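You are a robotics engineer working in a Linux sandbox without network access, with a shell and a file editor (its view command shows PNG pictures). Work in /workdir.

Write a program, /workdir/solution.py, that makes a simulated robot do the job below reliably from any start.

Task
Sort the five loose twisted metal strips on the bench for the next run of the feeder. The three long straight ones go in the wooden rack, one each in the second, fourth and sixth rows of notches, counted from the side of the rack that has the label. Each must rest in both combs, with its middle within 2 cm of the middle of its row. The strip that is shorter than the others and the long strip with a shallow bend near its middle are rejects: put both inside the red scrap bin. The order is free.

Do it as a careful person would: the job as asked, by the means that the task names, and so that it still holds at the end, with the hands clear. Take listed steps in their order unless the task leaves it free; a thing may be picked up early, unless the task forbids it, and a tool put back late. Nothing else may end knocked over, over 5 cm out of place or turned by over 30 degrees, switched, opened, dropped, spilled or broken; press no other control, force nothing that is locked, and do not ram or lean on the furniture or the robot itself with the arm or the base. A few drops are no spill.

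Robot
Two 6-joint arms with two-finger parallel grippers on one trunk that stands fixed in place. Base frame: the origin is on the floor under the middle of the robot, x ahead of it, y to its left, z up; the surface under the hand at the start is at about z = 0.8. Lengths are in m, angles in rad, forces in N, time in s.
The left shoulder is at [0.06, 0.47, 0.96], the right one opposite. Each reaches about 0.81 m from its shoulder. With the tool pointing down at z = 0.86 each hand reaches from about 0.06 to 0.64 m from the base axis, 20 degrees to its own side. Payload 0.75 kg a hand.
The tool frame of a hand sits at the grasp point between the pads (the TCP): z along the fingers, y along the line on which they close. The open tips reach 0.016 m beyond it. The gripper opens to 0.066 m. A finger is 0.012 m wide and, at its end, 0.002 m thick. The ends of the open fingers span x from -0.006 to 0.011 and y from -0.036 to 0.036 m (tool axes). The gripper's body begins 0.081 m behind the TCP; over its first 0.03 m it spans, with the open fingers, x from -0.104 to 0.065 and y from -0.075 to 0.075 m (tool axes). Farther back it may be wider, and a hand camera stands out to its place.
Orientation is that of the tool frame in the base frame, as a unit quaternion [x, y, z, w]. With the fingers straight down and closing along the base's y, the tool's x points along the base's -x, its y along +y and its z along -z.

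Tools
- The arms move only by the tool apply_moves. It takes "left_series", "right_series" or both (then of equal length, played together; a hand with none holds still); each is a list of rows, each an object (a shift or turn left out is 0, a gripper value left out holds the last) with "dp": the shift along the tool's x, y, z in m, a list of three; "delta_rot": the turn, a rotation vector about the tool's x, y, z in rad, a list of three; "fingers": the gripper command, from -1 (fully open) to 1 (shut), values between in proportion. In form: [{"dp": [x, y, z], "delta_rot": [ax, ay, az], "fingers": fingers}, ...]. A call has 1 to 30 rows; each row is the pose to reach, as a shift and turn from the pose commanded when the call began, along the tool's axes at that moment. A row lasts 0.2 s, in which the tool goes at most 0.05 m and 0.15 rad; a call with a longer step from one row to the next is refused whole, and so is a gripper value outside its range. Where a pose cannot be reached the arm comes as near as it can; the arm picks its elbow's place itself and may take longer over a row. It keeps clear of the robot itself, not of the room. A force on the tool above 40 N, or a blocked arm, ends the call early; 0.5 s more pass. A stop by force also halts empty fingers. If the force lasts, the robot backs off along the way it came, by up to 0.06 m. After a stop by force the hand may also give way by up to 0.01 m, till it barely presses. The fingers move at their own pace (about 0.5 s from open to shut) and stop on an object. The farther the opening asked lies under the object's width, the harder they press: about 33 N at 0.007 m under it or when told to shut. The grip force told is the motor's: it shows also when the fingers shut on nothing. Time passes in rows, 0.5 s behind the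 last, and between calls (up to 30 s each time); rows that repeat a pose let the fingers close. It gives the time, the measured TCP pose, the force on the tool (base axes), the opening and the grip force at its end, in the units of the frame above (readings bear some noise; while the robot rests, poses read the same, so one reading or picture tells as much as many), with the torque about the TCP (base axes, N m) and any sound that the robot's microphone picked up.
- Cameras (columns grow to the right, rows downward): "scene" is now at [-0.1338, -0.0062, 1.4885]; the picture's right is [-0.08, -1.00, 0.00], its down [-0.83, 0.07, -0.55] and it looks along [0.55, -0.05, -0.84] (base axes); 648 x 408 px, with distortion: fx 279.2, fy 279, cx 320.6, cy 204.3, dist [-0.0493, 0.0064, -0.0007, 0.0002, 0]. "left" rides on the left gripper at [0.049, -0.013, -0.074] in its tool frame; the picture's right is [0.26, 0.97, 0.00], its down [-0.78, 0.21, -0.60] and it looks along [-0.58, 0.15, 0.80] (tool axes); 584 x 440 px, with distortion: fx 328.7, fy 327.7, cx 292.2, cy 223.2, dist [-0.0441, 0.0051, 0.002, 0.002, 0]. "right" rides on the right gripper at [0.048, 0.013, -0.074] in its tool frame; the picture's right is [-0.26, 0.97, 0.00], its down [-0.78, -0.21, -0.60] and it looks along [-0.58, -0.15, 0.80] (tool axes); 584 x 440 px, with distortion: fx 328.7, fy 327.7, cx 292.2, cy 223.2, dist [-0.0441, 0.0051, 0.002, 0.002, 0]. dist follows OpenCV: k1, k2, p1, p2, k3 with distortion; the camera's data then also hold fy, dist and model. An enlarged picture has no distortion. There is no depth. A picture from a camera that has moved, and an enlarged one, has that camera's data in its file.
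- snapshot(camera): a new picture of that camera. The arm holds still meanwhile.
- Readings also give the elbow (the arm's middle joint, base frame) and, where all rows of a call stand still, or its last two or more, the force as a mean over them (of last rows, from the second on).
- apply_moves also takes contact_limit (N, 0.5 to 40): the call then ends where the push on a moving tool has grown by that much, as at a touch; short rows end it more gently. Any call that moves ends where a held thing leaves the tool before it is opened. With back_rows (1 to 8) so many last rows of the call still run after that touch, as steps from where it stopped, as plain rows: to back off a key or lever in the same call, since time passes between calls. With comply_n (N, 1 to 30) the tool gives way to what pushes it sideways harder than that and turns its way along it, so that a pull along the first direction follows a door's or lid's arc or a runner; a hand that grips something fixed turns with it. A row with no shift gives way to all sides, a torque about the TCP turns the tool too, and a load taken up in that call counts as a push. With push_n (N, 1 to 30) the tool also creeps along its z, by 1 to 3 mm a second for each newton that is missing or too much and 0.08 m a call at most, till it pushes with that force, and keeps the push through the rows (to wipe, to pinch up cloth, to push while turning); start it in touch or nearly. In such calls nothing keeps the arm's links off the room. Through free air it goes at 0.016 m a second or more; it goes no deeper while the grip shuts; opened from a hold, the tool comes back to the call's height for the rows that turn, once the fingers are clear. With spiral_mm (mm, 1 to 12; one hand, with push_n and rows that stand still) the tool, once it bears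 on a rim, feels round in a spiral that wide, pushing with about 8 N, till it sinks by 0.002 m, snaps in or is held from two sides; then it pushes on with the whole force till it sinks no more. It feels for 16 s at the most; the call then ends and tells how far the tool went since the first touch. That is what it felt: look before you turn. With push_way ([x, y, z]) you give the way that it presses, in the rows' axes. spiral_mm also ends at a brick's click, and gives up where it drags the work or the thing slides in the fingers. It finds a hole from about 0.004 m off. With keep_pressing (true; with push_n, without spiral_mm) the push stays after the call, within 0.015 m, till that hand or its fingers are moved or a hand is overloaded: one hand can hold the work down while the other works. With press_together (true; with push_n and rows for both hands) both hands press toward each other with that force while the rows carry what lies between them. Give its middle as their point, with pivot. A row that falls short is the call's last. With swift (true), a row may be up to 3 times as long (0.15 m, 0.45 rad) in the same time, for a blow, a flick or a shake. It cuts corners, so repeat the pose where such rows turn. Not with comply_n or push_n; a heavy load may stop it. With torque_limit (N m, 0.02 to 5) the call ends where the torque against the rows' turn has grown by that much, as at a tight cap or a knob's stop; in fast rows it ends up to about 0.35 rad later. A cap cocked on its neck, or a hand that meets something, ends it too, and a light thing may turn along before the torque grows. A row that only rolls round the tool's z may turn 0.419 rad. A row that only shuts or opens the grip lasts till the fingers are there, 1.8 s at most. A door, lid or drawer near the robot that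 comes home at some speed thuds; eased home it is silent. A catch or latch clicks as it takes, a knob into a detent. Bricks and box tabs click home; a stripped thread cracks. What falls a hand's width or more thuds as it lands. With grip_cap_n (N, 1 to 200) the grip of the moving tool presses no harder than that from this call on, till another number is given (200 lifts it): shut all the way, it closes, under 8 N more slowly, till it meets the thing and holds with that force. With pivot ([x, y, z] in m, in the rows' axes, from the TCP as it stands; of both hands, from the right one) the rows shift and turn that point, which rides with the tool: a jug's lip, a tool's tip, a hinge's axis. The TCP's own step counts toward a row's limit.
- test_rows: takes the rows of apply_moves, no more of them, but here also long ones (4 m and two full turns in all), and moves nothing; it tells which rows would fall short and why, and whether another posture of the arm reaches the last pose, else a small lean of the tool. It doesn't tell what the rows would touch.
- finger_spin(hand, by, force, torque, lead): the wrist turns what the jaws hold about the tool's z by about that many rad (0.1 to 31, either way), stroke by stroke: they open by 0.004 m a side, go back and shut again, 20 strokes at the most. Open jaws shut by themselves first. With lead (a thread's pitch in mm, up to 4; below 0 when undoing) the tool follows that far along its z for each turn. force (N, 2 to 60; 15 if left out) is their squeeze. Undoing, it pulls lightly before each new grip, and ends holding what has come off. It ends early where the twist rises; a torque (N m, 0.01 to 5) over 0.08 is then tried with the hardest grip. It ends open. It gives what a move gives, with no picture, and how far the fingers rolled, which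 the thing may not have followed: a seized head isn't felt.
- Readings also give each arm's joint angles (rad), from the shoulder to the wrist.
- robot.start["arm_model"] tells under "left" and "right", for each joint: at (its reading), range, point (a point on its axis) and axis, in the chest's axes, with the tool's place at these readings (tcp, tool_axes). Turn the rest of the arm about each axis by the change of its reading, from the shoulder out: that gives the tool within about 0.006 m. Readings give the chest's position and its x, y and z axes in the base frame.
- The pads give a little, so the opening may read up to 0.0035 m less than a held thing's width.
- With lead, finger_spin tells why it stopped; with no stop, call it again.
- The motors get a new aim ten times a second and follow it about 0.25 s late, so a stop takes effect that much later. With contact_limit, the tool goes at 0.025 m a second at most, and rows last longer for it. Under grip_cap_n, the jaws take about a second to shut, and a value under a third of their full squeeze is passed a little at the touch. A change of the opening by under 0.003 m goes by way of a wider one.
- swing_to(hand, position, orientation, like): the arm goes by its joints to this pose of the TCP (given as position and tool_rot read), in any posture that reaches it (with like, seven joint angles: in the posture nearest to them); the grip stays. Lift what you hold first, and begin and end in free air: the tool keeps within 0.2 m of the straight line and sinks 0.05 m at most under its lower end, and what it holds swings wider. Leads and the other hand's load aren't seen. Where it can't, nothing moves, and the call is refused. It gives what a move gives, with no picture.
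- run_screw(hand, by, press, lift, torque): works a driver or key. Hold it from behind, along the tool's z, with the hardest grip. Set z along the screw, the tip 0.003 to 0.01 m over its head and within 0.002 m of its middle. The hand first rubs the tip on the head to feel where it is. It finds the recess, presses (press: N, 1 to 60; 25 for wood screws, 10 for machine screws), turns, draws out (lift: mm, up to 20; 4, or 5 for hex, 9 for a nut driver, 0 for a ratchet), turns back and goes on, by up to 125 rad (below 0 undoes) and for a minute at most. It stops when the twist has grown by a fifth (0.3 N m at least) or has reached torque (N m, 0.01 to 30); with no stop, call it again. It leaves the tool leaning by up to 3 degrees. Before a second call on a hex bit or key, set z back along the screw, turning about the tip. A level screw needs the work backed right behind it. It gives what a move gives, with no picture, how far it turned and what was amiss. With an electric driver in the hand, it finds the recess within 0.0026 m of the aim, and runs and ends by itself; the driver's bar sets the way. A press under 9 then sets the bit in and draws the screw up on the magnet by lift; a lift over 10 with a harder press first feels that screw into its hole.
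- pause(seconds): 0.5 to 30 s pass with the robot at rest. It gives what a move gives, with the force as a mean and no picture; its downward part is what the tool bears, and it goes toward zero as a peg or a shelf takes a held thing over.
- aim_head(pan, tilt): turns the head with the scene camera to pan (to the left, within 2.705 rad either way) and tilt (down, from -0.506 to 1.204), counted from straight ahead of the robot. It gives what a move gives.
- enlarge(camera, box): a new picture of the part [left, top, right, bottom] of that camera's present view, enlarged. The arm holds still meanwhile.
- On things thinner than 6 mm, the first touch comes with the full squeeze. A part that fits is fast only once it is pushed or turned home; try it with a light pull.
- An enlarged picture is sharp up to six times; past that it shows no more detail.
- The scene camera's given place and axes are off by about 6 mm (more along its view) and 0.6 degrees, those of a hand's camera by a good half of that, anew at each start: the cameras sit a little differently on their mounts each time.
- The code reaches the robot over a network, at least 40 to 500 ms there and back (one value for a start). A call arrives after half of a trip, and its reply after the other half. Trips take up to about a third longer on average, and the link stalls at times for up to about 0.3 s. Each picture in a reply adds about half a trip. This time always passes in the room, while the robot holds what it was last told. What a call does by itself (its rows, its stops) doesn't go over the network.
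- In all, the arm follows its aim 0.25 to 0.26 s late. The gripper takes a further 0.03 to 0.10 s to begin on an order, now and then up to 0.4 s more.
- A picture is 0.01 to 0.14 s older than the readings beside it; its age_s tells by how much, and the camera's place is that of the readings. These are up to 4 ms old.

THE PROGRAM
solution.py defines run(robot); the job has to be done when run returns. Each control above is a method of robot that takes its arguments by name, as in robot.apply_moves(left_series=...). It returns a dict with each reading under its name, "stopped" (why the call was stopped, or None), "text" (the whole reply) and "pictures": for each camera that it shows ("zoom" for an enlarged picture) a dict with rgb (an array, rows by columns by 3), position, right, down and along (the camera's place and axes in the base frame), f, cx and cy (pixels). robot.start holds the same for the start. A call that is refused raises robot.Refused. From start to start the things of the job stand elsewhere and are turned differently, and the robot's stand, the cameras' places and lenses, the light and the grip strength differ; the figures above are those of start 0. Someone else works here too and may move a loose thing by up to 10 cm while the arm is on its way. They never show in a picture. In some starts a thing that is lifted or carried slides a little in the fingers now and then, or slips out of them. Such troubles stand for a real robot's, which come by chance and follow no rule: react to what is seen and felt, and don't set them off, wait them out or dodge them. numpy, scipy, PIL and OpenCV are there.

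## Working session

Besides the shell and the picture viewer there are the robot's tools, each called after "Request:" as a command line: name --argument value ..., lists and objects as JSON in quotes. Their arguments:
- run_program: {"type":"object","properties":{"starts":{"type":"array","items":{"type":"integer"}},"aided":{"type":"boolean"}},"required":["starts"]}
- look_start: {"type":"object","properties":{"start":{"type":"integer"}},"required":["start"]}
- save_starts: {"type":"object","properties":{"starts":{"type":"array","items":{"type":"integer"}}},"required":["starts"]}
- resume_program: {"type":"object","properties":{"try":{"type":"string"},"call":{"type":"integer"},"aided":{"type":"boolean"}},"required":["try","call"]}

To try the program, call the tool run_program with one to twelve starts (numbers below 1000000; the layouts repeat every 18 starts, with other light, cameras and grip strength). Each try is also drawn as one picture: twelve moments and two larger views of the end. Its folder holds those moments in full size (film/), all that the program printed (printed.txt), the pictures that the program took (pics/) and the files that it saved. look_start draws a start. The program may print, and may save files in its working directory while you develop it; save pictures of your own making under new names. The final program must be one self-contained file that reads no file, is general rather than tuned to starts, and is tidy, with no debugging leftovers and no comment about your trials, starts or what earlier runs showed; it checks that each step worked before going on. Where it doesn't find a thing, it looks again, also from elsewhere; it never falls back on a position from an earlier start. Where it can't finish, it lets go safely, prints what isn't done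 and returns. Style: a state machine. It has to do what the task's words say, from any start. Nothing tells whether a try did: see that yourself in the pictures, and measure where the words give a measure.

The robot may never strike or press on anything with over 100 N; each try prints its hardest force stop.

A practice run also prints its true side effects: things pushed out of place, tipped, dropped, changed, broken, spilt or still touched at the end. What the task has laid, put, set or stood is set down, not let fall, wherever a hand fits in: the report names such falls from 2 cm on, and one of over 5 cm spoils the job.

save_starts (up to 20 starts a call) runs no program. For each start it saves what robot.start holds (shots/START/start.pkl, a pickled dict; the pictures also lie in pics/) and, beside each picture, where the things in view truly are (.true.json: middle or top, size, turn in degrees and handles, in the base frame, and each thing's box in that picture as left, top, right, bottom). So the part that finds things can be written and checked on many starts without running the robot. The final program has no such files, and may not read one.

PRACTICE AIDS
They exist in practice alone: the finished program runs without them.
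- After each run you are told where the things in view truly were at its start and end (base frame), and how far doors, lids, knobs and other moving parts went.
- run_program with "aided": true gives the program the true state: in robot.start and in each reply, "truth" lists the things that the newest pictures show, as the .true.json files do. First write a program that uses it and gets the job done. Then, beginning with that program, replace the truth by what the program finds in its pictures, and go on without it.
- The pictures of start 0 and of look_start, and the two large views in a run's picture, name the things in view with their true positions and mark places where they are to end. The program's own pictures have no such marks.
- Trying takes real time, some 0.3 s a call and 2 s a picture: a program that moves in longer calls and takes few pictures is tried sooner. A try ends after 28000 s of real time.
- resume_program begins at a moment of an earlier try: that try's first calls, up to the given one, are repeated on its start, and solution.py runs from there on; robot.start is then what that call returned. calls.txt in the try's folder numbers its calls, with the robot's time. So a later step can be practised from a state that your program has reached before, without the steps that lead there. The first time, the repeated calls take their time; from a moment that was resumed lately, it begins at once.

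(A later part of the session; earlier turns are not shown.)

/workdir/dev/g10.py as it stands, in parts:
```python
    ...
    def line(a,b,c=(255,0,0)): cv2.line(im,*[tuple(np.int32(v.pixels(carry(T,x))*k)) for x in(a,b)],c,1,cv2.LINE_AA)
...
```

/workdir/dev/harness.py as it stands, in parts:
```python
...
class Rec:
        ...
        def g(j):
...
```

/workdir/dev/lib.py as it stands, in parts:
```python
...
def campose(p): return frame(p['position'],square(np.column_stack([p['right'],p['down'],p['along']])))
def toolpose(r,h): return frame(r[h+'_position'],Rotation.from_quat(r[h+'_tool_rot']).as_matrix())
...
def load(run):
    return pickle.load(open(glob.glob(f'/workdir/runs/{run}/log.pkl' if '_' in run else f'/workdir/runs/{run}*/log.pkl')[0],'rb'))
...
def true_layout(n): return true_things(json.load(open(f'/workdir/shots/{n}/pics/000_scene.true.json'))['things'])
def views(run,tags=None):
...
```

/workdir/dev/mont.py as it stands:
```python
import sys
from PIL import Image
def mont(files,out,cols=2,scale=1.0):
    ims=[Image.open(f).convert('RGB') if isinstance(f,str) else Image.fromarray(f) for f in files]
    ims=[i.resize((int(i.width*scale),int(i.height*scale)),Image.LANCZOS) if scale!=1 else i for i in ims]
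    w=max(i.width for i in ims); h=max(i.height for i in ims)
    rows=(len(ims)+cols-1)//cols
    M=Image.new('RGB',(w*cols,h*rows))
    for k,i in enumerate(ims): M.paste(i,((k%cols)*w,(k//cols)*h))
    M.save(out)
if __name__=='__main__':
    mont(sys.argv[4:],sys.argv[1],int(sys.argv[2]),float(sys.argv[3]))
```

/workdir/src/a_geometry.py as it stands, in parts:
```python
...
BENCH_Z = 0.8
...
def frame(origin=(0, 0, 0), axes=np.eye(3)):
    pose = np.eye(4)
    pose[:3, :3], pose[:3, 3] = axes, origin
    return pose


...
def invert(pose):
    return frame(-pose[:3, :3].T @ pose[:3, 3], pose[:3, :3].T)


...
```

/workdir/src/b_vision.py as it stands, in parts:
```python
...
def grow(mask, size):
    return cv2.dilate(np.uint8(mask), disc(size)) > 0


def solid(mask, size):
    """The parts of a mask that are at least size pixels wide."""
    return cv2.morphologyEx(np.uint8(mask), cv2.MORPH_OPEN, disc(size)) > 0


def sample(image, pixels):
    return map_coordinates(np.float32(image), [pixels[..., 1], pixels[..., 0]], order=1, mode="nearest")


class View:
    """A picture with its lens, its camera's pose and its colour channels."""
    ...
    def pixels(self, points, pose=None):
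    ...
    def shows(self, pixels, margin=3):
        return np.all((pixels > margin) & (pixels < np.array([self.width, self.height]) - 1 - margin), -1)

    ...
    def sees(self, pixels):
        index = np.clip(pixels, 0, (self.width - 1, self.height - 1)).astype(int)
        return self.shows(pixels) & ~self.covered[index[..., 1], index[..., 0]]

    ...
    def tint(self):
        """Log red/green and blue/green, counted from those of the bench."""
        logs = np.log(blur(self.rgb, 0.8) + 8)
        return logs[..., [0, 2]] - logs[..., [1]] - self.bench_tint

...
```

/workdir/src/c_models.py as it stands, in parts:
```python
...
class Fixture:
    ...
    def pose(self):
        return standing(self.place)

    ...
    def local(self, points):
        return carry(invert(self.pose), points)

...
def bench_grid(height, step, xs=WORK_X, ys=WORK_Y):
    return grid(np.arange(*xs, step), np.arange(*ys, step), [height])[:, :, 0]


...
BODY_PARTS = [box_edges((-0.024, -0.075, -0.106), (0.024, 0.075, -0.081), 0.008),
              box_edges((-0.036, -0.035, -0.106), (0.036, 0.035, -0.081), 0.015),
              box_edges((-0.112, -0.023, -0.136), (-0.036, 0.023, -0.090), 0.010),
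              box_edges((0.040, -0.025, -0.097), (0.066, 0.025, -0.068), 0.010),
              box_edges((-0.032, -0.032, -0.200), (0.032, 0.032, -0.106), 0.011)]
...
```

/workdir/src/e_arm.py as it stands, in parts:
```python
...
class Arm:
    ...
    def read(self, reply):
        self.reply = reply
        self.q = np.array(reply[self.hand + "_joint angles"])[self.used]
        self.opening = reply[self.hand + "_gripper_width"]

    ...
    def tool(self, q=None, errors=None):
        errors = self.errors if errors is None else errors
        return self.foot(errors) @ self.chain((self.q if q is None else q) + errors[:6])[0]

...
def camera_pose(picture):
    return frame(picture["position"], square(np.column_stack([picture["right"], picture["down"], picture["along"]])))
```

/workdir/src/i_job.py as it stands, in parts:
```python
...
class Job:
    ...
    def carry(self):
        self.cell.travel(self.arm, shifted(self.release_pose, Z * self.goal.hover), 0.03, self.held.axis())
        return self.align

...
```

View /workdir/dev/o.png

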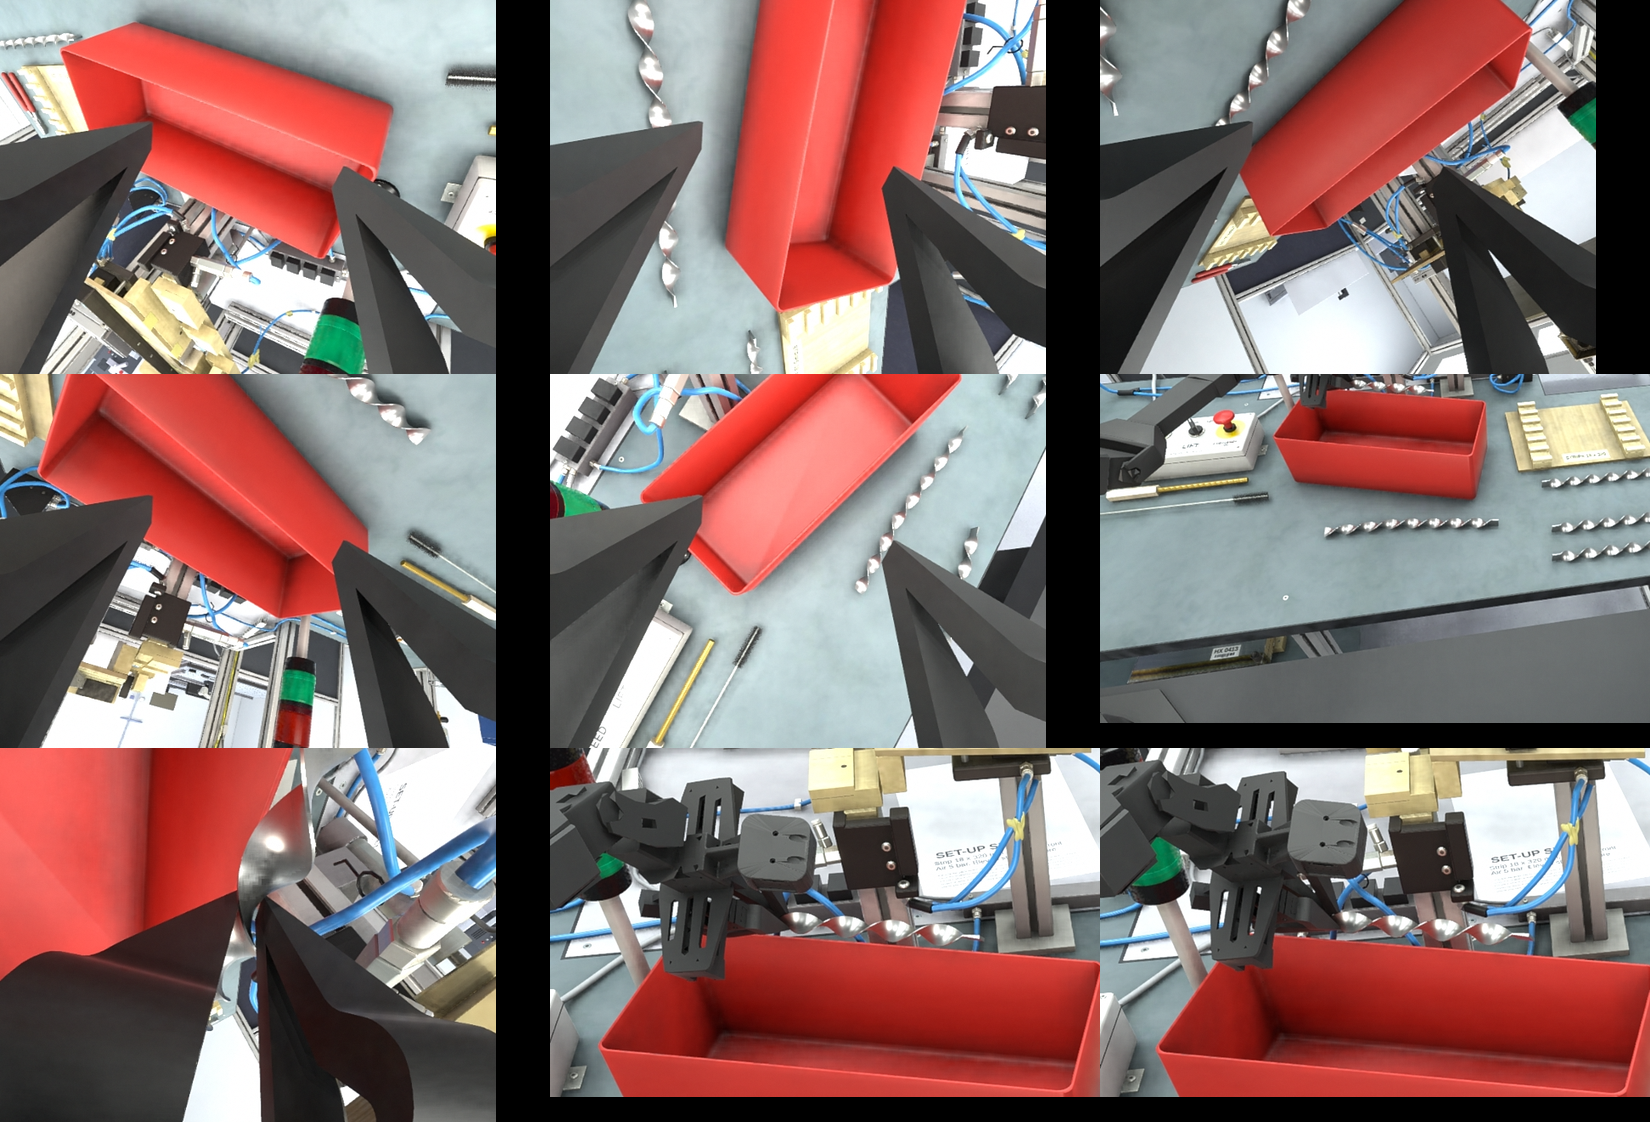

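```bash
cd /workdir && export OMP_NUM_THREADS=1; cat > dev/m3.py <<'E'
exec(open('/workdir/dev/lib.py').read())
import os
def green(v):
    m=(v.rgb[...,1]>1.6*v.rgb[...,0]+15)&(v.rgb[...,1]>1.2*v.rgb[...,2])
    n,l,st,c=cv2.connectedComponentsWithStats(np.uint8(solid(m,3)))
    if n<2: return None
    k=1+np.argmax(st[1:,4]); x,y,w,h,a=st[k]
    if a<40 or x<3 or y<3 or x+w>v.width-3 or y+h>v.height-3: return None
    if grow(l==k,5)[v.covered].any(): return None
    return c[k],a
from scipy.optimize import least_squares
for run in sorted(os.listdir('runs'))[-14:]:
    V=[v for v in views(run) if v.index>50 and v.tag!='locate']
    G=[(v,green(v)) for v in V]; G=[(v,g) for v,g in G if g]
    if len(G)<2: print(run,len(G)); continue
    f=lambda p: np.concatenate([v.pixels(p)-g[0] for v,g in G])
    r=least_squares(f,[.7,.35,1.0],loss='soft_l1')
    print(run,len(G),r.x*1e3,np.median(np.abs(r.fun)),'bin',V[-1].bin.place,'local',V[-1].bin.local(r.x)*1e3)
E
python dev/m3.py
```

```text
014_start202 0
014_start303 1
014_start404 1
014_start505 7 [484.848 475.752 991.602] 0.02596863509261027 bin [0.533 0.084 0.12 ] local [ -0.824 394.608 191.602]
014_start606 8 [560.239 522.498 933.303] 0.13604938271604894 bin [0.537 0.148 0.017] local [ 29.08  373.711 133.303]
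014_start707 8 [626.397 539.513 871.852] 0.04611738814956112 bin [0.534 0.094 0.018] local [100.791 444.231  71.852]
014_start808 8 [ 390.336  342.138 1093.88 ] 0.9244227734613517 bin [0.569 0.067 0.003] local [-177.476  275.981  293.88 ]
014_start909 9 [672.819 586.135 871.022] 0.3053492673354441 bin [ 0.584  0.125 -0.278] local [-40.643 467.398  71.022]
015_start101 1
015_start1111 5 [ 645.995  275.669 1026.019] 0.020307111371408837 bin [0.52  0.072 0.003] local [126.992 203.437 226.019]
015_start1212 7 [629.506 594.865 869.783] 0.04967518090040812 bin [0.525 0.124 0.007] local [107.501 469.914  69.783]
015_start505 7 [646.192 606.254 855.927] 0.012763982259677675 bin [0.523 0.087 0.168] local [208.441 491.269  55.927]
015_start808 8 [ 390.615  342.464 1093.956] 0.9475046037857311 bin [0.569 0.067 0.002] local [-177.777  276.001  293.956]
015_start909 9 [673.528 586.661 870.578] 0.3495230639863678 bin [ 0.581  0.126 -0.273] local [-35.482 468.374  70.578]
```

```bash
cd /workdir && export OMP_NUM_THREADS=1; cat > dev/m3.py <<'E'
exec(open('/workdir/dev/lib.py').read())
import os
def green(v):
    m=(v.rgb[...,1]>1.6*v.rgb[...,0]+15)&(v.rgb[...,1]>1.15*v.rgb[...,2])
    n,l,st,c=cv2.connectedComponentsWithStats(np.uint8(solid(m,3)))
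    if n<2: return None
    k=1+np.argmax(st[1:,4]); x,y,w,h,a=st[k]
    if a<(40 if v.cam=='scene' else 400) or x<3 or y<3 or x+w>v.width-3 or y+h>v.height-3: return None
    return c[k],a
from scipy.optimize import least_squares
for run in sorted(os.listdir('runs'))[-24:]:
    A=views(run); log=load(run)
    V=[v for v in A if v.cam=='left' and v.index>50]
    sc=View(log[2][2]['pictures']['scene'],[v for v in A if v.cam=='zoom'][-1].pose); sc.cam='scene'
    sc.pose=frame(sc.pose[:3,3],sc.pose[:3,:3]) 
    z=[v for v in A if v.cam=='zoom'][-1]
    sc.pose=z.pose@invert(campose(z.picture))@campose(sc.picture)
    G=[(v,green(v)) for v in V+[sc]]; G=[(v,g) for v,g in G if g]
    if len(G)<2: print(run,len(G), G and G[0][1]); continue
    f=lambda p: np.concatenate([v.pixels(p)-g[0] for v,g in G])
    r=least_squares(f,[.7,.35,1.0],loss='soft_l1')
    print(run,len(G),r.x*1e3,np.median(np.abs(r.fun)).round(1),'bin',V[-1].bin.place,'local',V[-1].bin.local(r.x)*1e3)
E
python dev/m3.py
```

```text
Traceback (most recent call last):
  File "/workdir/dev/m3.py", line 14, in <module>
    sc=View(log[2][2]['pictures']['scene'],[v for v in A if v.cam=='zoom'][-1].pose); sc.cam='scene'
            ~~~~~~~~~~~~~~~~~~~~~^^^^^^^^^
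KeyError: 'scene'
```

```bash
cd /workdir && export OMP_NUM_THREADS=1; sed -i "s/log\[2\]\[2\]\['pictures'\]\['scene'\]/[r for n,k,r in log if n=='snapshot' and k['camera']=='scene'][-1]['pictures']['scene']/" dev/m3.py; python dev/m3.py
```

```text
013_start20 1 (array([137.24 , 142.236]), np.int32(275))
013_start22 3 [ 624.601  264.34  1030.351] 0.7 bin [ 0.52   0.07  -0.002] local [104.466 194.822 230.351]
013_start3 3 [ 725.163  285.781 1003.272] 1.2 bin [0.573 0.071 0.003] local [152.646 214.565 203.272]
013_start41 4 [ 633.231  278.117 1027.262] 0.7 bin [0.531 0.094 0.019] local [105.627 181.867 227.262]
013_start60 2 [ 631.631  329.853 1021.227] 0.3 bin [0.521 0.123 0.009] local [112.479 205.493 221.227]
013_start79 1 (array([135.843, 120.911]), np.int32(325))
014_start101 4 [ 629.918  320.865 1024.741] 2.1 bin [0.523 0.127 0.014] local [109.273 192.648 224.741]
014_start1010 6 [ 634.293  384.735 1023.218] 0.7 bin [0.524 0.213 0.11 ] local [128.645 158.267 223.218]
014_start1111 3 [ 598.482  258.617 1043.028] 1.7 bin [0.52  0.072 0.003] local [ 79.364 186.333 243.028]
014_start1212 2 [ 643.646  329.529 1024.067] 0.5 bin [0.525 0.124 0.008] local [120.017 204.32  224.067]
014_start202 2 [ 622.424  270.9   1031.043] 0.1 bin [ 0.521  0.07  -0.   ] local [101.543 200.496 231.043]
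014_start303 3 [ 628.746  334.262 1017.045] 2.1 bin [0.52  0.142 0.004] local [109.607 191.4   217.045]
014_start404 2 [ 640.886  371.208 1028.895] 0.6 bin [0.516 0.168 0.   ] local [125.08  202.703 228.895]
014_start505 2 [ 621.85   323.455 1026.421] 0.3 bin [0.523 0.087 0.168] local [137.054 216.675 226.421]
014_start606 4 [ 642.387  306.64  1025.901] 1.6 bin [0.537 0.148 0.017] local [107.602 156.507 225.901]
014_start707 2 [ 662.475  262.387 1008.526] 1.0 bin [0.534 0.094 0.018] local [131.818 166.513 208.526]
014_start808 3 [ 707.94   257.993 1006.38 ] 1.8 bin [0.569 0.067 0.003] local [139.825 190.72  206.38 ]
014_start909 3 [ 688.352  310.515 1027.122] 1.8 bin [ 0.584  0.125 -0.277] local [ 49.842 206.566 227.122]
015_start101 2 [ 637.542  323.77  1024.681] 0.7 bin [0.521 0.129 0.018] local [119.74  192.863 224.681]
015_start1111 3 [ 609.004  262.662 1037.911] 0.9 bin [0.52  0.072 0.003] local [ 89.967 190.527 237.911]
015_start1212 2 [ 646.374  330.114 1023.619] 0.6 bin [0.525 0.124 0.007] local [122.486 205.033 223.619]
015_start505 2 [ 620.934  323.175 1026.698] 0.3 bin [0.523 0.087 0.168] local [136.065 216.446 226.698]
015_start808 3 [ 702.009  259.652 1009.412] 2.2 bin [0.569 0.067 0.003] local [133.865 192.413 209.412]
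015_start909 3 [ 687.498  310.897 1027.418] 1.8 bin [ 0.581  0.126 -0.273] local [ 52.417 206.616 227.418]
```

```bash
cd /workdir && export OMP_NUM_THREADS=1; cat > dev/m4.py <<'E'
exec(open('/workdir/dev/lib.py').read())
def scene(run,A):
    log=load(run)
    sc=View([r for n,k,r in log if n=='snapshot' and k['camera']=='scene'][-1]['pictures']['scene'],np.eye(4),A[-1].bench_tint); sc.cam='scene'
    z=[v for v in A if v.cam=='zoom'][-1]; sc.bench_tint=z.bench_tint
    sc.pose=z.pose@invert(campose(z.picture))@campose(sc.picture); return sc
if __name__=='__main__':
    run='015_start909'; A=views(run); sc=scene(run,A)
    ims=[]
    for v in [sc]+[v for v in A if v.index in(46,53,56,118)]:
        k=4 if v is sc else 1
        im=cv2.resize(np.uint8(v.rgb),None,fx=k,fy=k,interpolation=cv2.INTER_CUBIC)
        for z in(0.8,0.98,1.0,1.04,1.08,1.12):
            a=np.linspace(0,6.3,40); P=np.column_stack([.70+.027*np.cos(a),.315+.027*np.sin(a),a*0+z])
            cv2.polylines(im,[np.int32(((v.pixels(P)+.5)*k-.5)*16)],False,(255,255,0),1,cv2.LINE_AA,4)
        if v is sc: im=im[350:790,350:934]
        ims.append(im)
    mont(ims,'/workdir/dev/o.png',3,0.85)
E
python dev/m4.py
```

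```text
(no output)
```

View /workdir/dev/o.png

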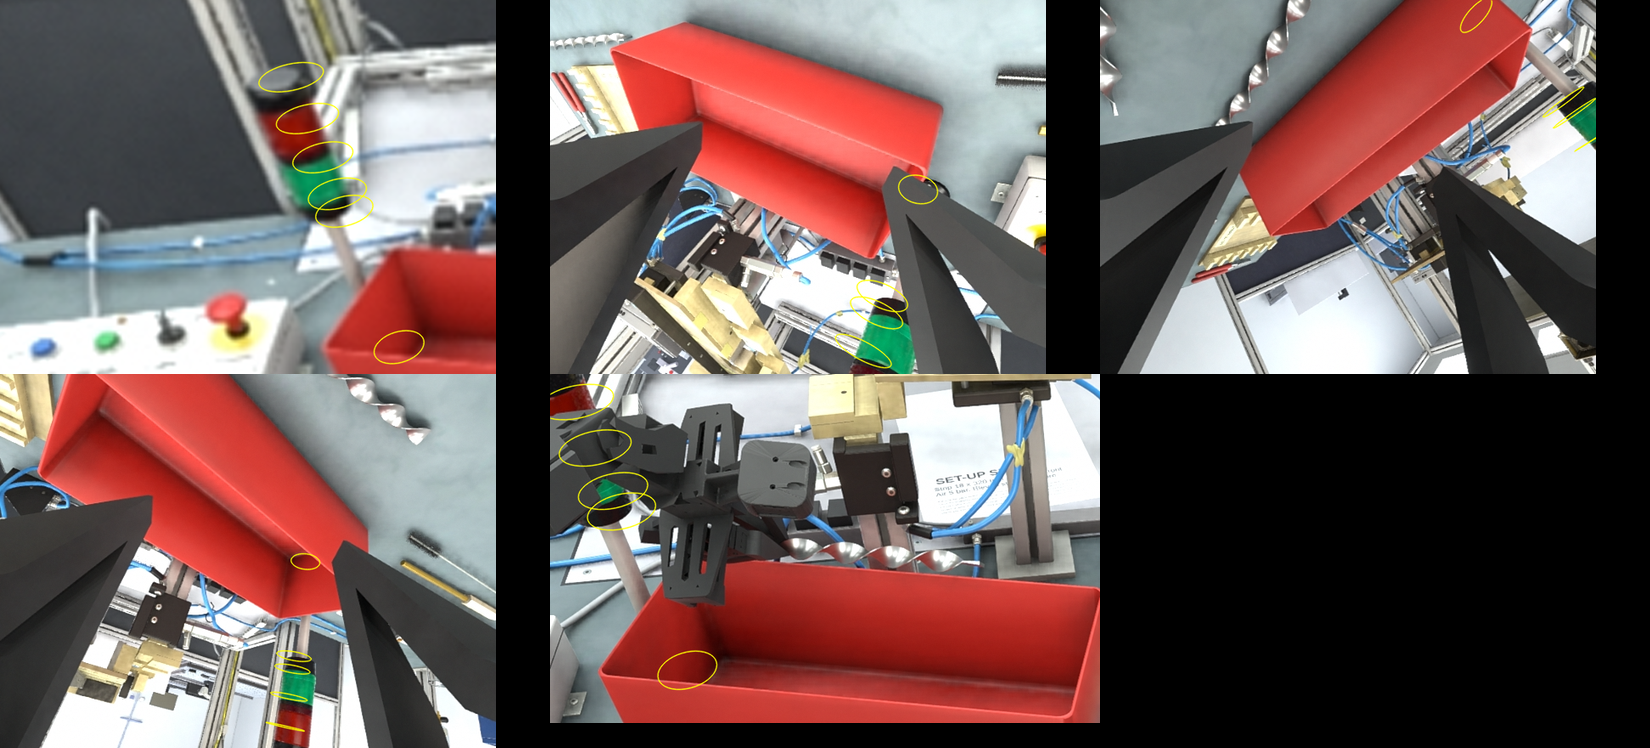

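```bash
cd /workdir && export OMP_NUM_THREADS=1; cat > dev/m5.py <<'E'
exec(open('/workdir/dev/lib.py').read())
run='015_start909'; A=views(run); log=load(run)
for vi,ri,si in((116,112,122),(134,130,138),(151,147,156)):
    v=[v for v in A if v.index==vi+0][0]
    T=v.tool@invert(toolpose(log[ri][2],'left'))@toolpose(log[si][2],'left')
    print(log[si][0],T.round(3))
    for n,p in zip('rail mid bracket camera wrist'.split(),BODY_PARTS):
        L=v.bin.local(carry(T,p))*1e3; W=carry(T,p)
        d=np.hypot(W[:,0]-.70,W[:,1]-.325)
        print(n,'local',L.min(0).round(),L.max(0).round(),'lowest',L[L[:,2].argmin()].round(),'tower',d.min().round(3),W[d.argmin()])
for i in range(152,166):
    n,k,r=log[i]
    if n!='note': print(i,n,r.get('left_position'),r.get('left_force'),r.get('left_wrist_torque'))
E
python dev/m5.py
```

```text
apply_moves [[ 0.361  0.777  0.515  0.665]
 [ 0.9   -0.147 -0.409  0.193]
 [-0.243  0.612 -0.753  0.896]
 [ 0.     0.     0.     1.   ]]
rail local [-67.  79. 105.] [ 72. 142. 227.] lowest [-47. 125. 105.] tower 0.081 [0.677 0.247 1.016]
mid local [-36.  70. 127.] [ 41. 151. 206.] lowest [-14. 140. 127.] tower 0.079 [0.65  0.263 0.988]
bracket local [-53.  -0. 158.] [ 19.  88. 239.] lowest [-17.  73. 158.] tower 0.15 [0.604 0.209 1.014]
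camera local [-15. 141. 116.] [ 44. 177. 174.] lowest [  5. 166. 116.] tower 0.055 [0.668 0.28  0.953]
wrist local [-91.  80. 148.] [ 23. 171. 274.] lowest [-27. 142. 148.] tower 0.084 [0.647 0.26  0.987]
apply_moves [[ 0.373  0.794  0.481  0.664]
 [ 0.898 -0.179 -0.402  0.187]
 [-0.233  0.581 -0.779  0.897]
 [ 0.     0.     0.     1.   ]]
rail local [-64.  75. 111.] [ 77. 134. 229.] lowest [-44. 121. 111.] tower 0.09 [0.681 0.237 1.018]
mid local [-33.  65. 132.] [ 46. 144. 209.] lowest [-11. 134. 132.] tower 0.083 [0.654 0.255 0.992]
bracket local [-49.  -6. 162.] [ 23.  81. 243.] lowest [-14.  68. 162.] tower 0.154 [0.603 0.205 1.025]
camera local [-11. 135. 120.] [ 49. 170. 178.] lowest [  8. 160. 120.] tower 0.059 [0.662 0.28  0.972]
wrist local [-84.  75. 154.] [ 29. 164. 279.] lowest [-23. 137. 154.] tower 0.088 [0.645 0.256 0.999]
apply_moves [[ 0.336  0.825  0.454  0.645]
 [ 0.912 -0.164 -0.376  0.158]
 [-0.236  0.54  -0.808  0.838]
 [ 0.     0.     0.     1.   ]]
rail local [-73.  39.  57.] [ 70. 101. 170.] lowest [-56.  85.  57.] tower 0.122 [0.666 0.208 0.959]
mid local [-40.  30.  76.] [ 38. 110. 151.] lowest [-21. 100.  76.] tower 0.118 [0.637 0.225 0.934]
bracket local [-52. -41. 107.] [ 17.  47. 187.] lowest [-21.  33. 107.] tower 0.188 [0.59  0.173 0.969]
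camera local [-21. 101.  64.] [ 38. 137. 121.] lowest [ -4. 126.  64.] tower 0.094 [0.643 0.251 0.914]
wrist local [-88.  40.  99.] [ 21. 129. 224.] lowest [-32. 102.  99.] tower 0.122 [0.624 0.23  0.95 ]
152 enlarge None None None
154 apply_moves [0.6434, 0.1536, 0.9685] [31.2, -14.1, 3.4] [0.29, 0.38, -0.07]
155 apply_moves [0.6426, 0.1501, 0.971] [-2.9, 1.6, -8.5] [-0.09, -0.04, -0.01]
156 apply_moves [0.6477, 0.1551, 0.8431] [6.6, -3.5, 4.8] [0.24, 0.35, -0.17]
157 apply_moves [0.6449, 0.1523, 0.8411] [25.0, -11.3, -6.2] [0.09, 0.3, -0.09]
158 apply_moves [0.6452, 0.153, 0.8422] [17.5, -8.8, -7.7] [-0.04, -0.36, 0.09]
159 apply_moves [0.6476, 0.1519, 0.8476] [-5.2, 0.5, -8.0] [-0.12, -0.32, 0.11]
160 apply_moves [0.6458, 0.1533, 0.8453] [21.2, -9.2, -5.2] [0.1, 0.37, -0.11]
161 apply_moves [0.6453, 0.1532, 0.844] [-17.5, 7.0, 3.7] [0.06, -0.11, 0.0]
162 snapshot None None None
164 apply_moves [0.6441, 0.1537, 0.8283] [1.3, -0.5, 5.3] [0.21, 0.37, -0.15]
165 apply_moves [0.6468, 0.1537, 0.8315] [4.3, -0.3, 6.6] [0.17, 0.15, -0.12]
```

```bash
cd /workdir && export OMP_NUM_THREADS=1; cat > dev/m6.py <<'E'
exec(open('/workdir/dev/lib.py').read())
run='015_start909'; A=views(run); log=load(run)
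ims=[]
for vi in (118,114):
    v=[v for v in A if v.index==vi][0]; T=v.extra['tool']
    k=2;im=cv2.resize(np.uint8(255*(v.rgb/255)**0.55),None,fx=k,fy=k,interpolation=cv2.INTER_CUBIC); im0=im.copy()
    for p,c in zip(BODY_PARTS,[(255,0,0),(0,255,0),(0,0,255),(255,255,0),(255,0,255)]):
        for q in v.pixels(carry(T,p)): cv2.circle(im,tuple(np.int32((q+.5)*k)),2,c,-1)
    ims+=[im0[:600,:800],im[:600,:800]]
mont(ims,'/workdir/dev/o.png',2,0.9)
E
python dev/m6.py
```

```text
(no output)
```

View /workdir/dev/o.png

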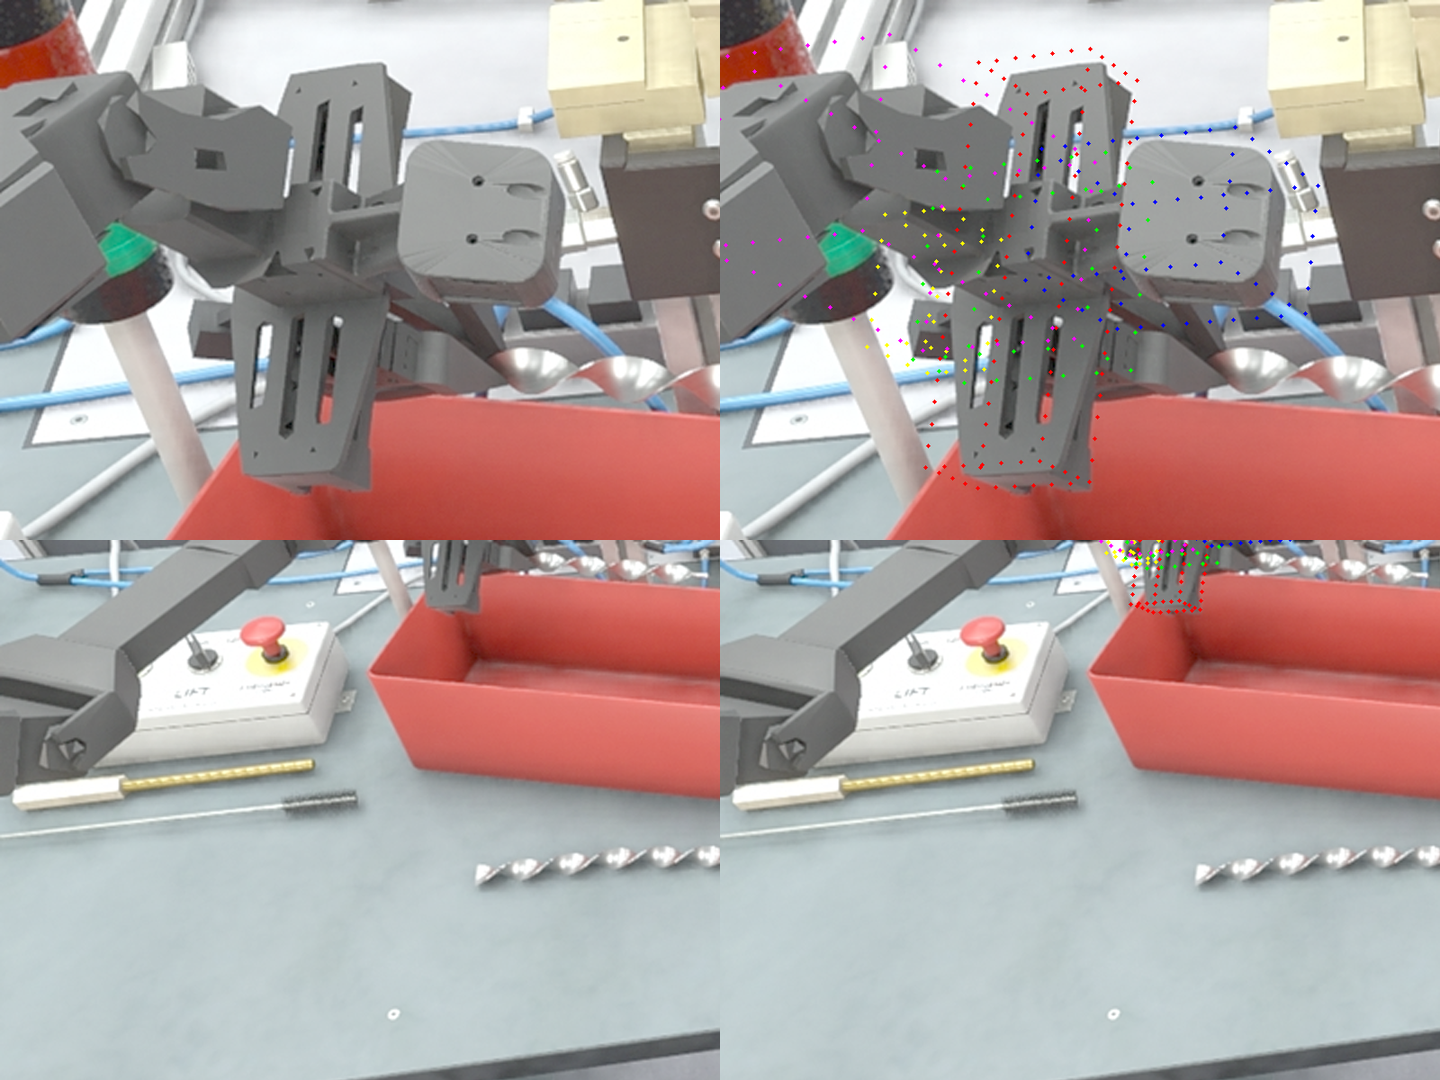

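```bash
cd /workdir && export OMP_NUM_THREADS=1; cat > dev/m7.py <<'E'
exec(open('/workdir/dev/m4.py').read().split('if __name')[0])
run='015_start909'; A=views(run); sc=scene(run,A)
ims=[]
for v in [sc]+[v for v in A if v.cam=='left' and v.tag in('calibrate','check_bin','inspect') and v.index>40]:
    k=3 if v is sc else 1
    if not v.shows(v.pixels(np.array([.70,.23,1.0]))): continue
    im=cv2.resize(np.uint8(v.rgb),None,fx=k,fy=k,interpolation=cv2.INTER_CUBIC)
    P=np.array([[.70,.23,.8],[.70,.23,1.0]]); q=(v.pixels(P)+.5)*k
    cv2.line(im,*map(tuple,np.int32(q)),(255,255,0),1); cv2.circle(im,tuple(np.int32(q[1])),6,(255,0,255),2)
    if v is sc: im=im[150:590,350:934]
    ims.append(im)
mont(ims[:6],'/workdir/dev/o.png',3,0.9)
E
python dev/m7.py
```

```text
(no output)
```

View /workdir/dev/o.png

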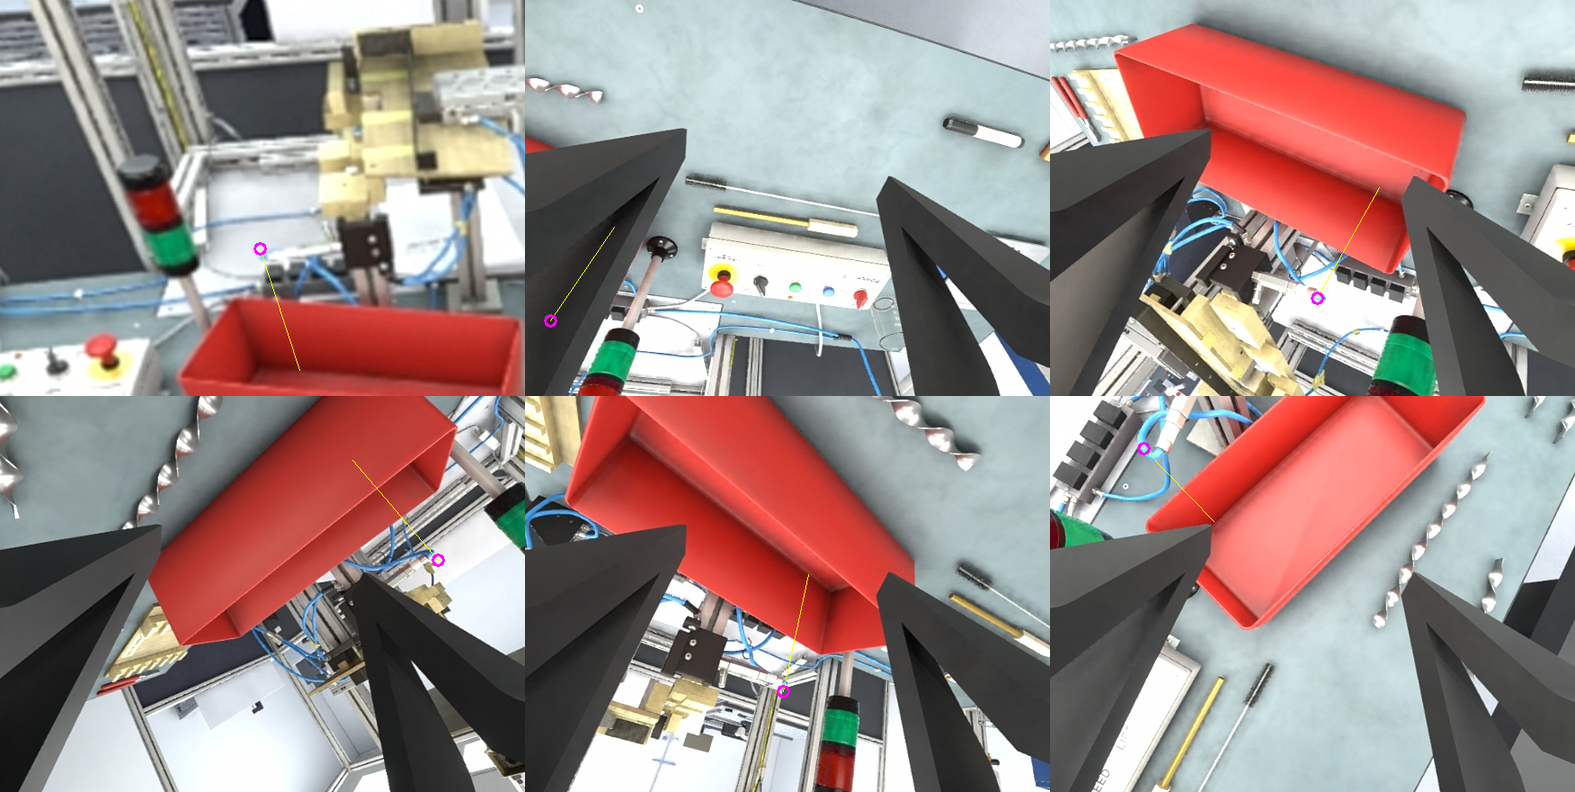

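```bash
cd /workdir && export OMP_NUM_THREADS=1; cat > dev/m8.py <<'E'
exec(open('/workdir/dev/m4.py').read().split('if __name')[0])
run='015_start909'; A=views(run); sc=scene(run,A)
print([(v.index,v.tag,(v.pose[:3,3]*1e3).round()) for v in A if v.cam!='zoom' and v.tag in('calibrate','check_bin','inspect')])
ims=[]
for v in [v for v in A if v.cam!='zoom' and v.tag in('calibrate','check_bin','inspect')]:
    p=v.pixels(np.array([[.72,.05,1.05],[.72,-.1,1.05]]))
    if not v.sees(p).any(): continue
    im=np.uint8(v.rgb).copy()
    for y in (0.23,0.1,0,-0.1,-0.2):
        q=v.pixels(np.array([[.68,y,z] for z in np.arange(.8,1.21,.1)])); cv2.polylines(im,[np.int32(q)],False,(255,255,0),1)
    for z in np.arange(.8,1.21,.1):
        q=v.pixels(np.array([[.68,y,z] for y in (0.23,0.1,0,-0.1,-0.2)])); cv2.polylines(im,[np.int32(q)],False,(255,0,255),1)
    cv2.putText(im,str(v.index),(5,20),0,.7,(0,0,255),2)
    ims.append(im)
mont(ims[:9],'/workdir/dev/o.png',3,0.9)
E
python dev/m8.py
```

```text
[(12, 'calibrate', array([ 250., -457., 1221.])), (15, 'calibrate', array([ 416., -354., 1062.])), (18, 'calibrate', array([ 369., -405.,  990.])), (21, 'calibrate', array([ 484., -457., 1051.])), (24, 'calibrate', array([ 435., -512.,  987.])), (29, 'calibrate', array([ 558., -371., 1063.])), (33, 'calibrate', array([ 401., -209., 1042.])), (37, 'calibrate', array([ 483., -237., 1077.])), (43, 'calibrate', array([ 247.,  459., 1223.])), (46, 'calibrate', array([ 409.,  337., 1131.])), (50, 'calibrate', array([ 379.,  141., 1094.])), (53, 'calibrate', array([ 236.,  277., 1036.])), (56, 'calibrate', array([ 324.,   59., 1097.])), (60, 'calibrate', array([ 526.,  282., 1233.])), (63, 'calibrate', array([ 395.,  145., 1122.])), (68, 'calibrate', array([ 483.,  431., 1096.])), (170, 'check_bin',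 array([ 519.,  364., 1046.])), (216, 'check_bin', array([ 507.,  345., 1063.])), (224, 'inspect', array([ 512.,  315., 1055.])), (274, 'inspect', array([ 486., -314., 1061.])), (327, 'inspect', array([ 492., -543., 1025.])), (378, 'inspect', array([ 459., -521., 1055.]))]
```

View /workdir/dev/o.png

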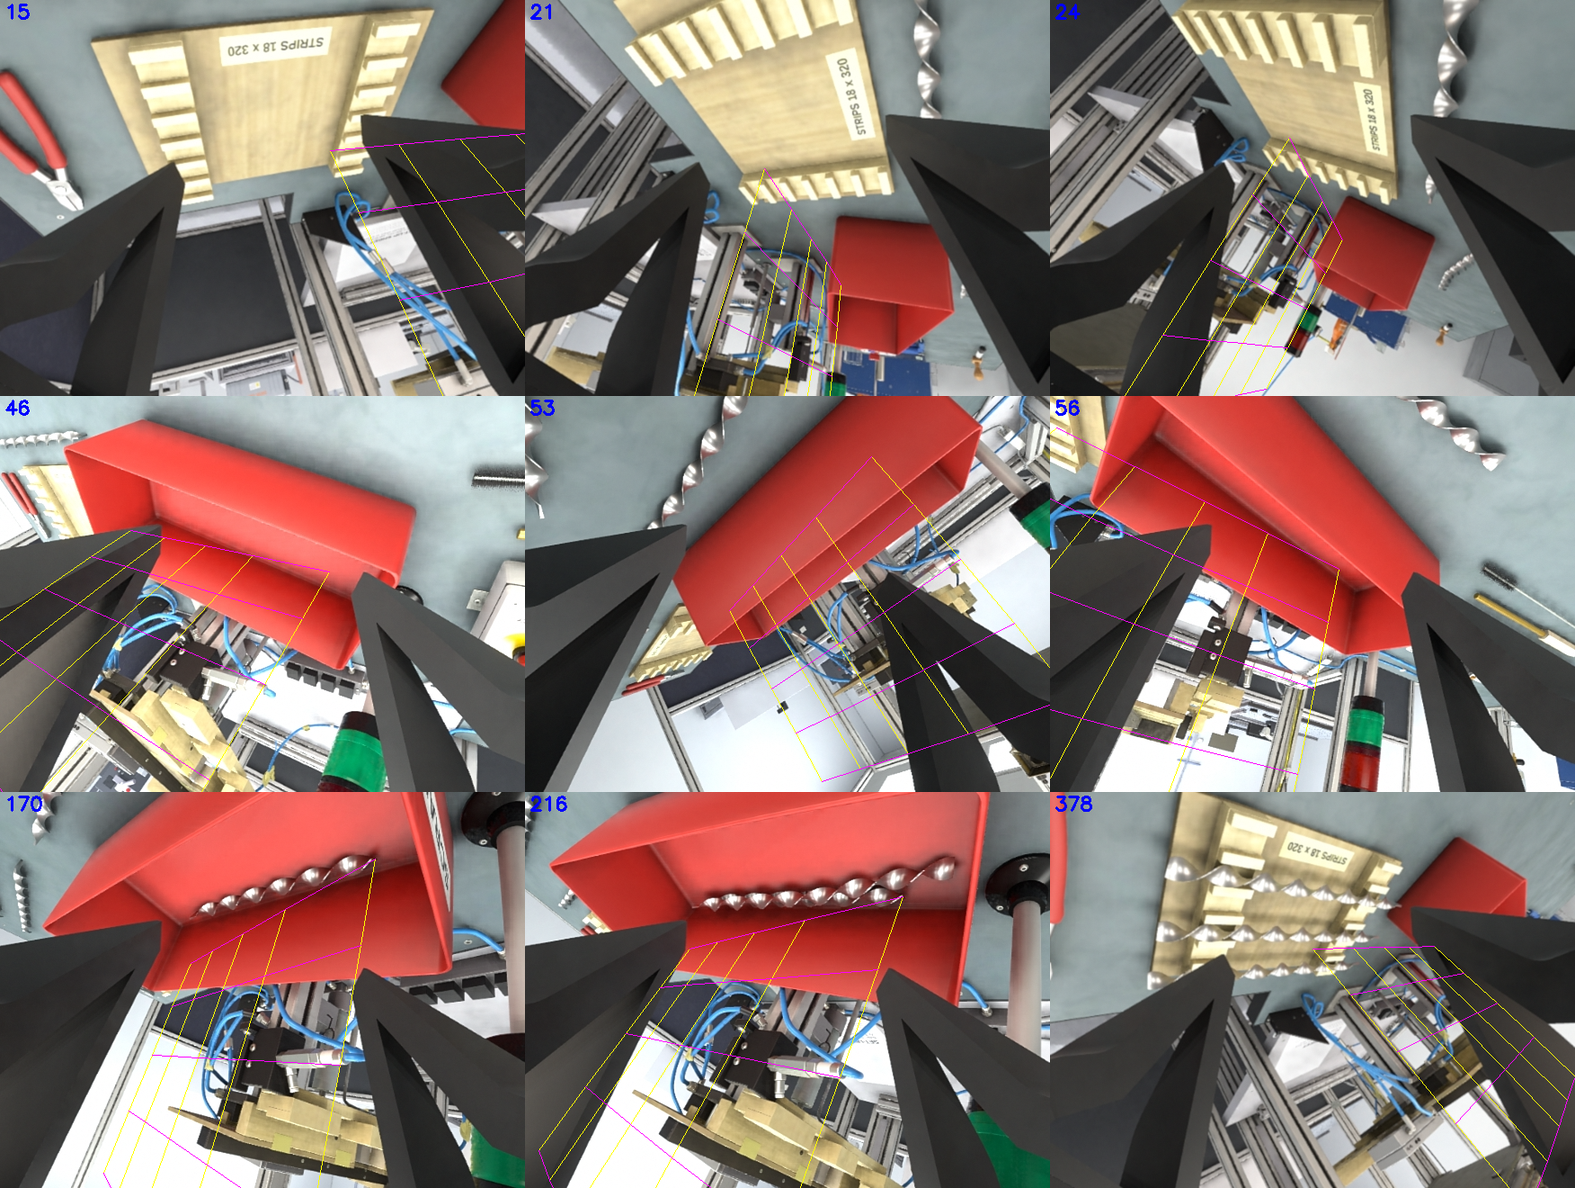

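```bash
cd /workdir && export OMP_NUM_THREADS=1; cat > dev/m9.py <<'E'
exec(open('/workdir/dev/m4.py').read().split('if __name')[0])
from scipy.optimize import least_squares
run='015_start909'; A={v.index:v for v in views(run)}; sc=scene(run,list(A.values())); A[0]=sc
def tri(d):
    r=least_squares(lambda p:np.concatenate([A[k].pixels(p)-q for k,q in d.items()]),[.7,.1,1]); return r.x.round(3),np.abs(r.fun).max().round(1)
m=lambda x,y,c,r:np.array([x-525*c,y-396*r])/.9
print('screw',tri({46:m(180,656,0,1),56:m(1218,643,2,1)}))
print('fitting',tri({46:m(270,692,0,1),216:m(856,1074,1,2),53:m(955,556,1,1)}))
print('foot',tri({216:m(1016,878,1,2),170:m(497,818,0,2),43:np.array([662-525,247])/.9}))
ims=[np.uint8(A[k].rgb) for k in (46,56,216,378)]
mont(ims,'/workdir/dev/o.png',2,1.3)
for n in range(18):
    st=pickle.load(open(f'shots/{n}/start.pkl','rb')); p=st['pictures']['scene']; v=View(p,camera_pose(p))
    px=v.pixels(bench_grid(BENCH_Z,0.01,(0.22,0.45),(-0.55,0.5))); px=px[v.sees(px)]
    v=View(p,v.pose,[np.median(sample(v.tint[...,k],px)) for k in(0,1)])
    P=bench_grid(1.022,0.004,(0.4,0.9),(0.0,0.7)); q=v.pixels(P); g=(sample(v.tint[...,0],q)<-0.5)&(sample(v.tint[...,1],q)<0)&v.shows(q)
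    c,l,s,_=cv2.connectedComponentsWithStats(np.uint8(g))
    r,b,S_=true_layout(n)
    print(n,[(P[l==k].mean(0)[:2].round(3),s[k,4]) for k in range(1,c)],'bin',b.place,'rack',r.place[:2])
E
python dev/m9.py
```

```text
screw (array([0.713, 0.093, 0.985]), np.float64(6.1))
fitting (array([0.709, 0.225, 0.987]), np.float64(5.9))
foot (array([0.664, 0.328, 0.843]), np.float64(9.0))
0 [(array([0.447, 0.409]), np.int32(3)), (array([0.65, 0.28]), np.int32(234))] bin [ 0.532  0.068 -2.967] rack [ 0.565 -0.33 ]
1 [(array([0.428, 0.434]), np.int32(2)), (array([0.628, 0.318]), np.int32(219))] bin [ 0.522  0.084 -2.967] rack [ 0.565 -0.28 ]
2 [(array([0.433, 0.465]), np.int32(6)), (array([0.62 , 0.356]), np.int32(217))] bin [ 0.524  0.21  -3.037] rack [ 0.565 -0.23 ]
3 [(array([0.483, 0.409]), np.int32(3)), (array([0.695, 0.282]), np.int32(231))] bin [0.57 0.07 0.  ] rack [ 0.615 -0.33 ]
4 [(array([0.457, 0.423]), np.int32(7)), (array([0.656, 0.29 ]), np.int32(230))] bin [0.52 0.07 0.  ] rack [ 0.565 -0.33 ]
5 [(array([0.446, 0.401]), np.int32(5)), (array([0.635, 0.27 ]), np.int32(201))] bin [ 0.53   0.091 -3.124] rack [ 0.565 -0.33 ]
6 [(array([0.45, 0.45]), np.int32(4)), (array([0.657, 0.344]), np.int32(57))] bin [0.52 0.12 0.  ] rack [ 0.565 -0.28 ]
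7 [(array([0.475, 0.439]), np.int32(6)), (array([0.683, 0.323]), np.int32(236))] bin [0.57 0.12 0.  ] rack [ 0.615 -0.28 ]
8 [(array([0.455, 0.48 ]), np.int32(7)), (array([0.649, 0.374]), np.int32(167))] bin [0.52 0.17 0.  ] rack [ 0.565 -0.23 ]
9 [(array([0.694, 0.32 ]), np.int32(240))] bin [0.587 0.127 2.862] rack [ 0.615 -0.28 ]
10 [(array([0.477, 0.452]), np.int32(8)), (array([0.697, 0.351]), np.int32(81))] bin [0.57 0.12 0.  ] rack [ 0.615 -0.28 ]
11 [(array([0.446, 0.449]), np.int32(12)), (array([0.634, 0.331]), np.int32(213))] bin [0.525 0.129 0.017] rack [ 0.565 -0.28 ]
12 [(array([0.44 , 0.444]), np.int32(7)), (array([0.631, 0.327]), np.int32(206))] bin [ 0.533  0.157 -3.124] rack [ 0.565 -0.28 ]
13 [(array([0.44 , 0.406]), np.int32(6)), (array([0.634, 0.274]), np.int32(211))] bin [0.52 0.07 0.  ] rack [ 0.565 -0.33 ]
14 [(array([0.419, 0.423]), np.int32(6)), (array([0.608, 0.309]), np.int32(211))] bin [0.52 0.12 0.  ] rack [ 0.565 -0.28 ]
15 [(array([0.427, 0.433]), np.int32(7)), (array([0.612, 0.314]), np.int32(209))] bin [ 0.516  0.14  -3.142] rack [ 0.565 -0.28 ]
16 [(array([0.491, 0.422]), np.int32(5)), (array([0.708, 0.295]), np.int32(248))] bin [0.57 0.07 0.  ] rack [ 0.615 -0.33 ]
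17 [(array([0.443, 0.406]), np.int32(5)), (array([0.628, 0.277]), np.int32(202))] bin [0.534 0.043 0.035] rack [ 0.565 -0.33 ]
```

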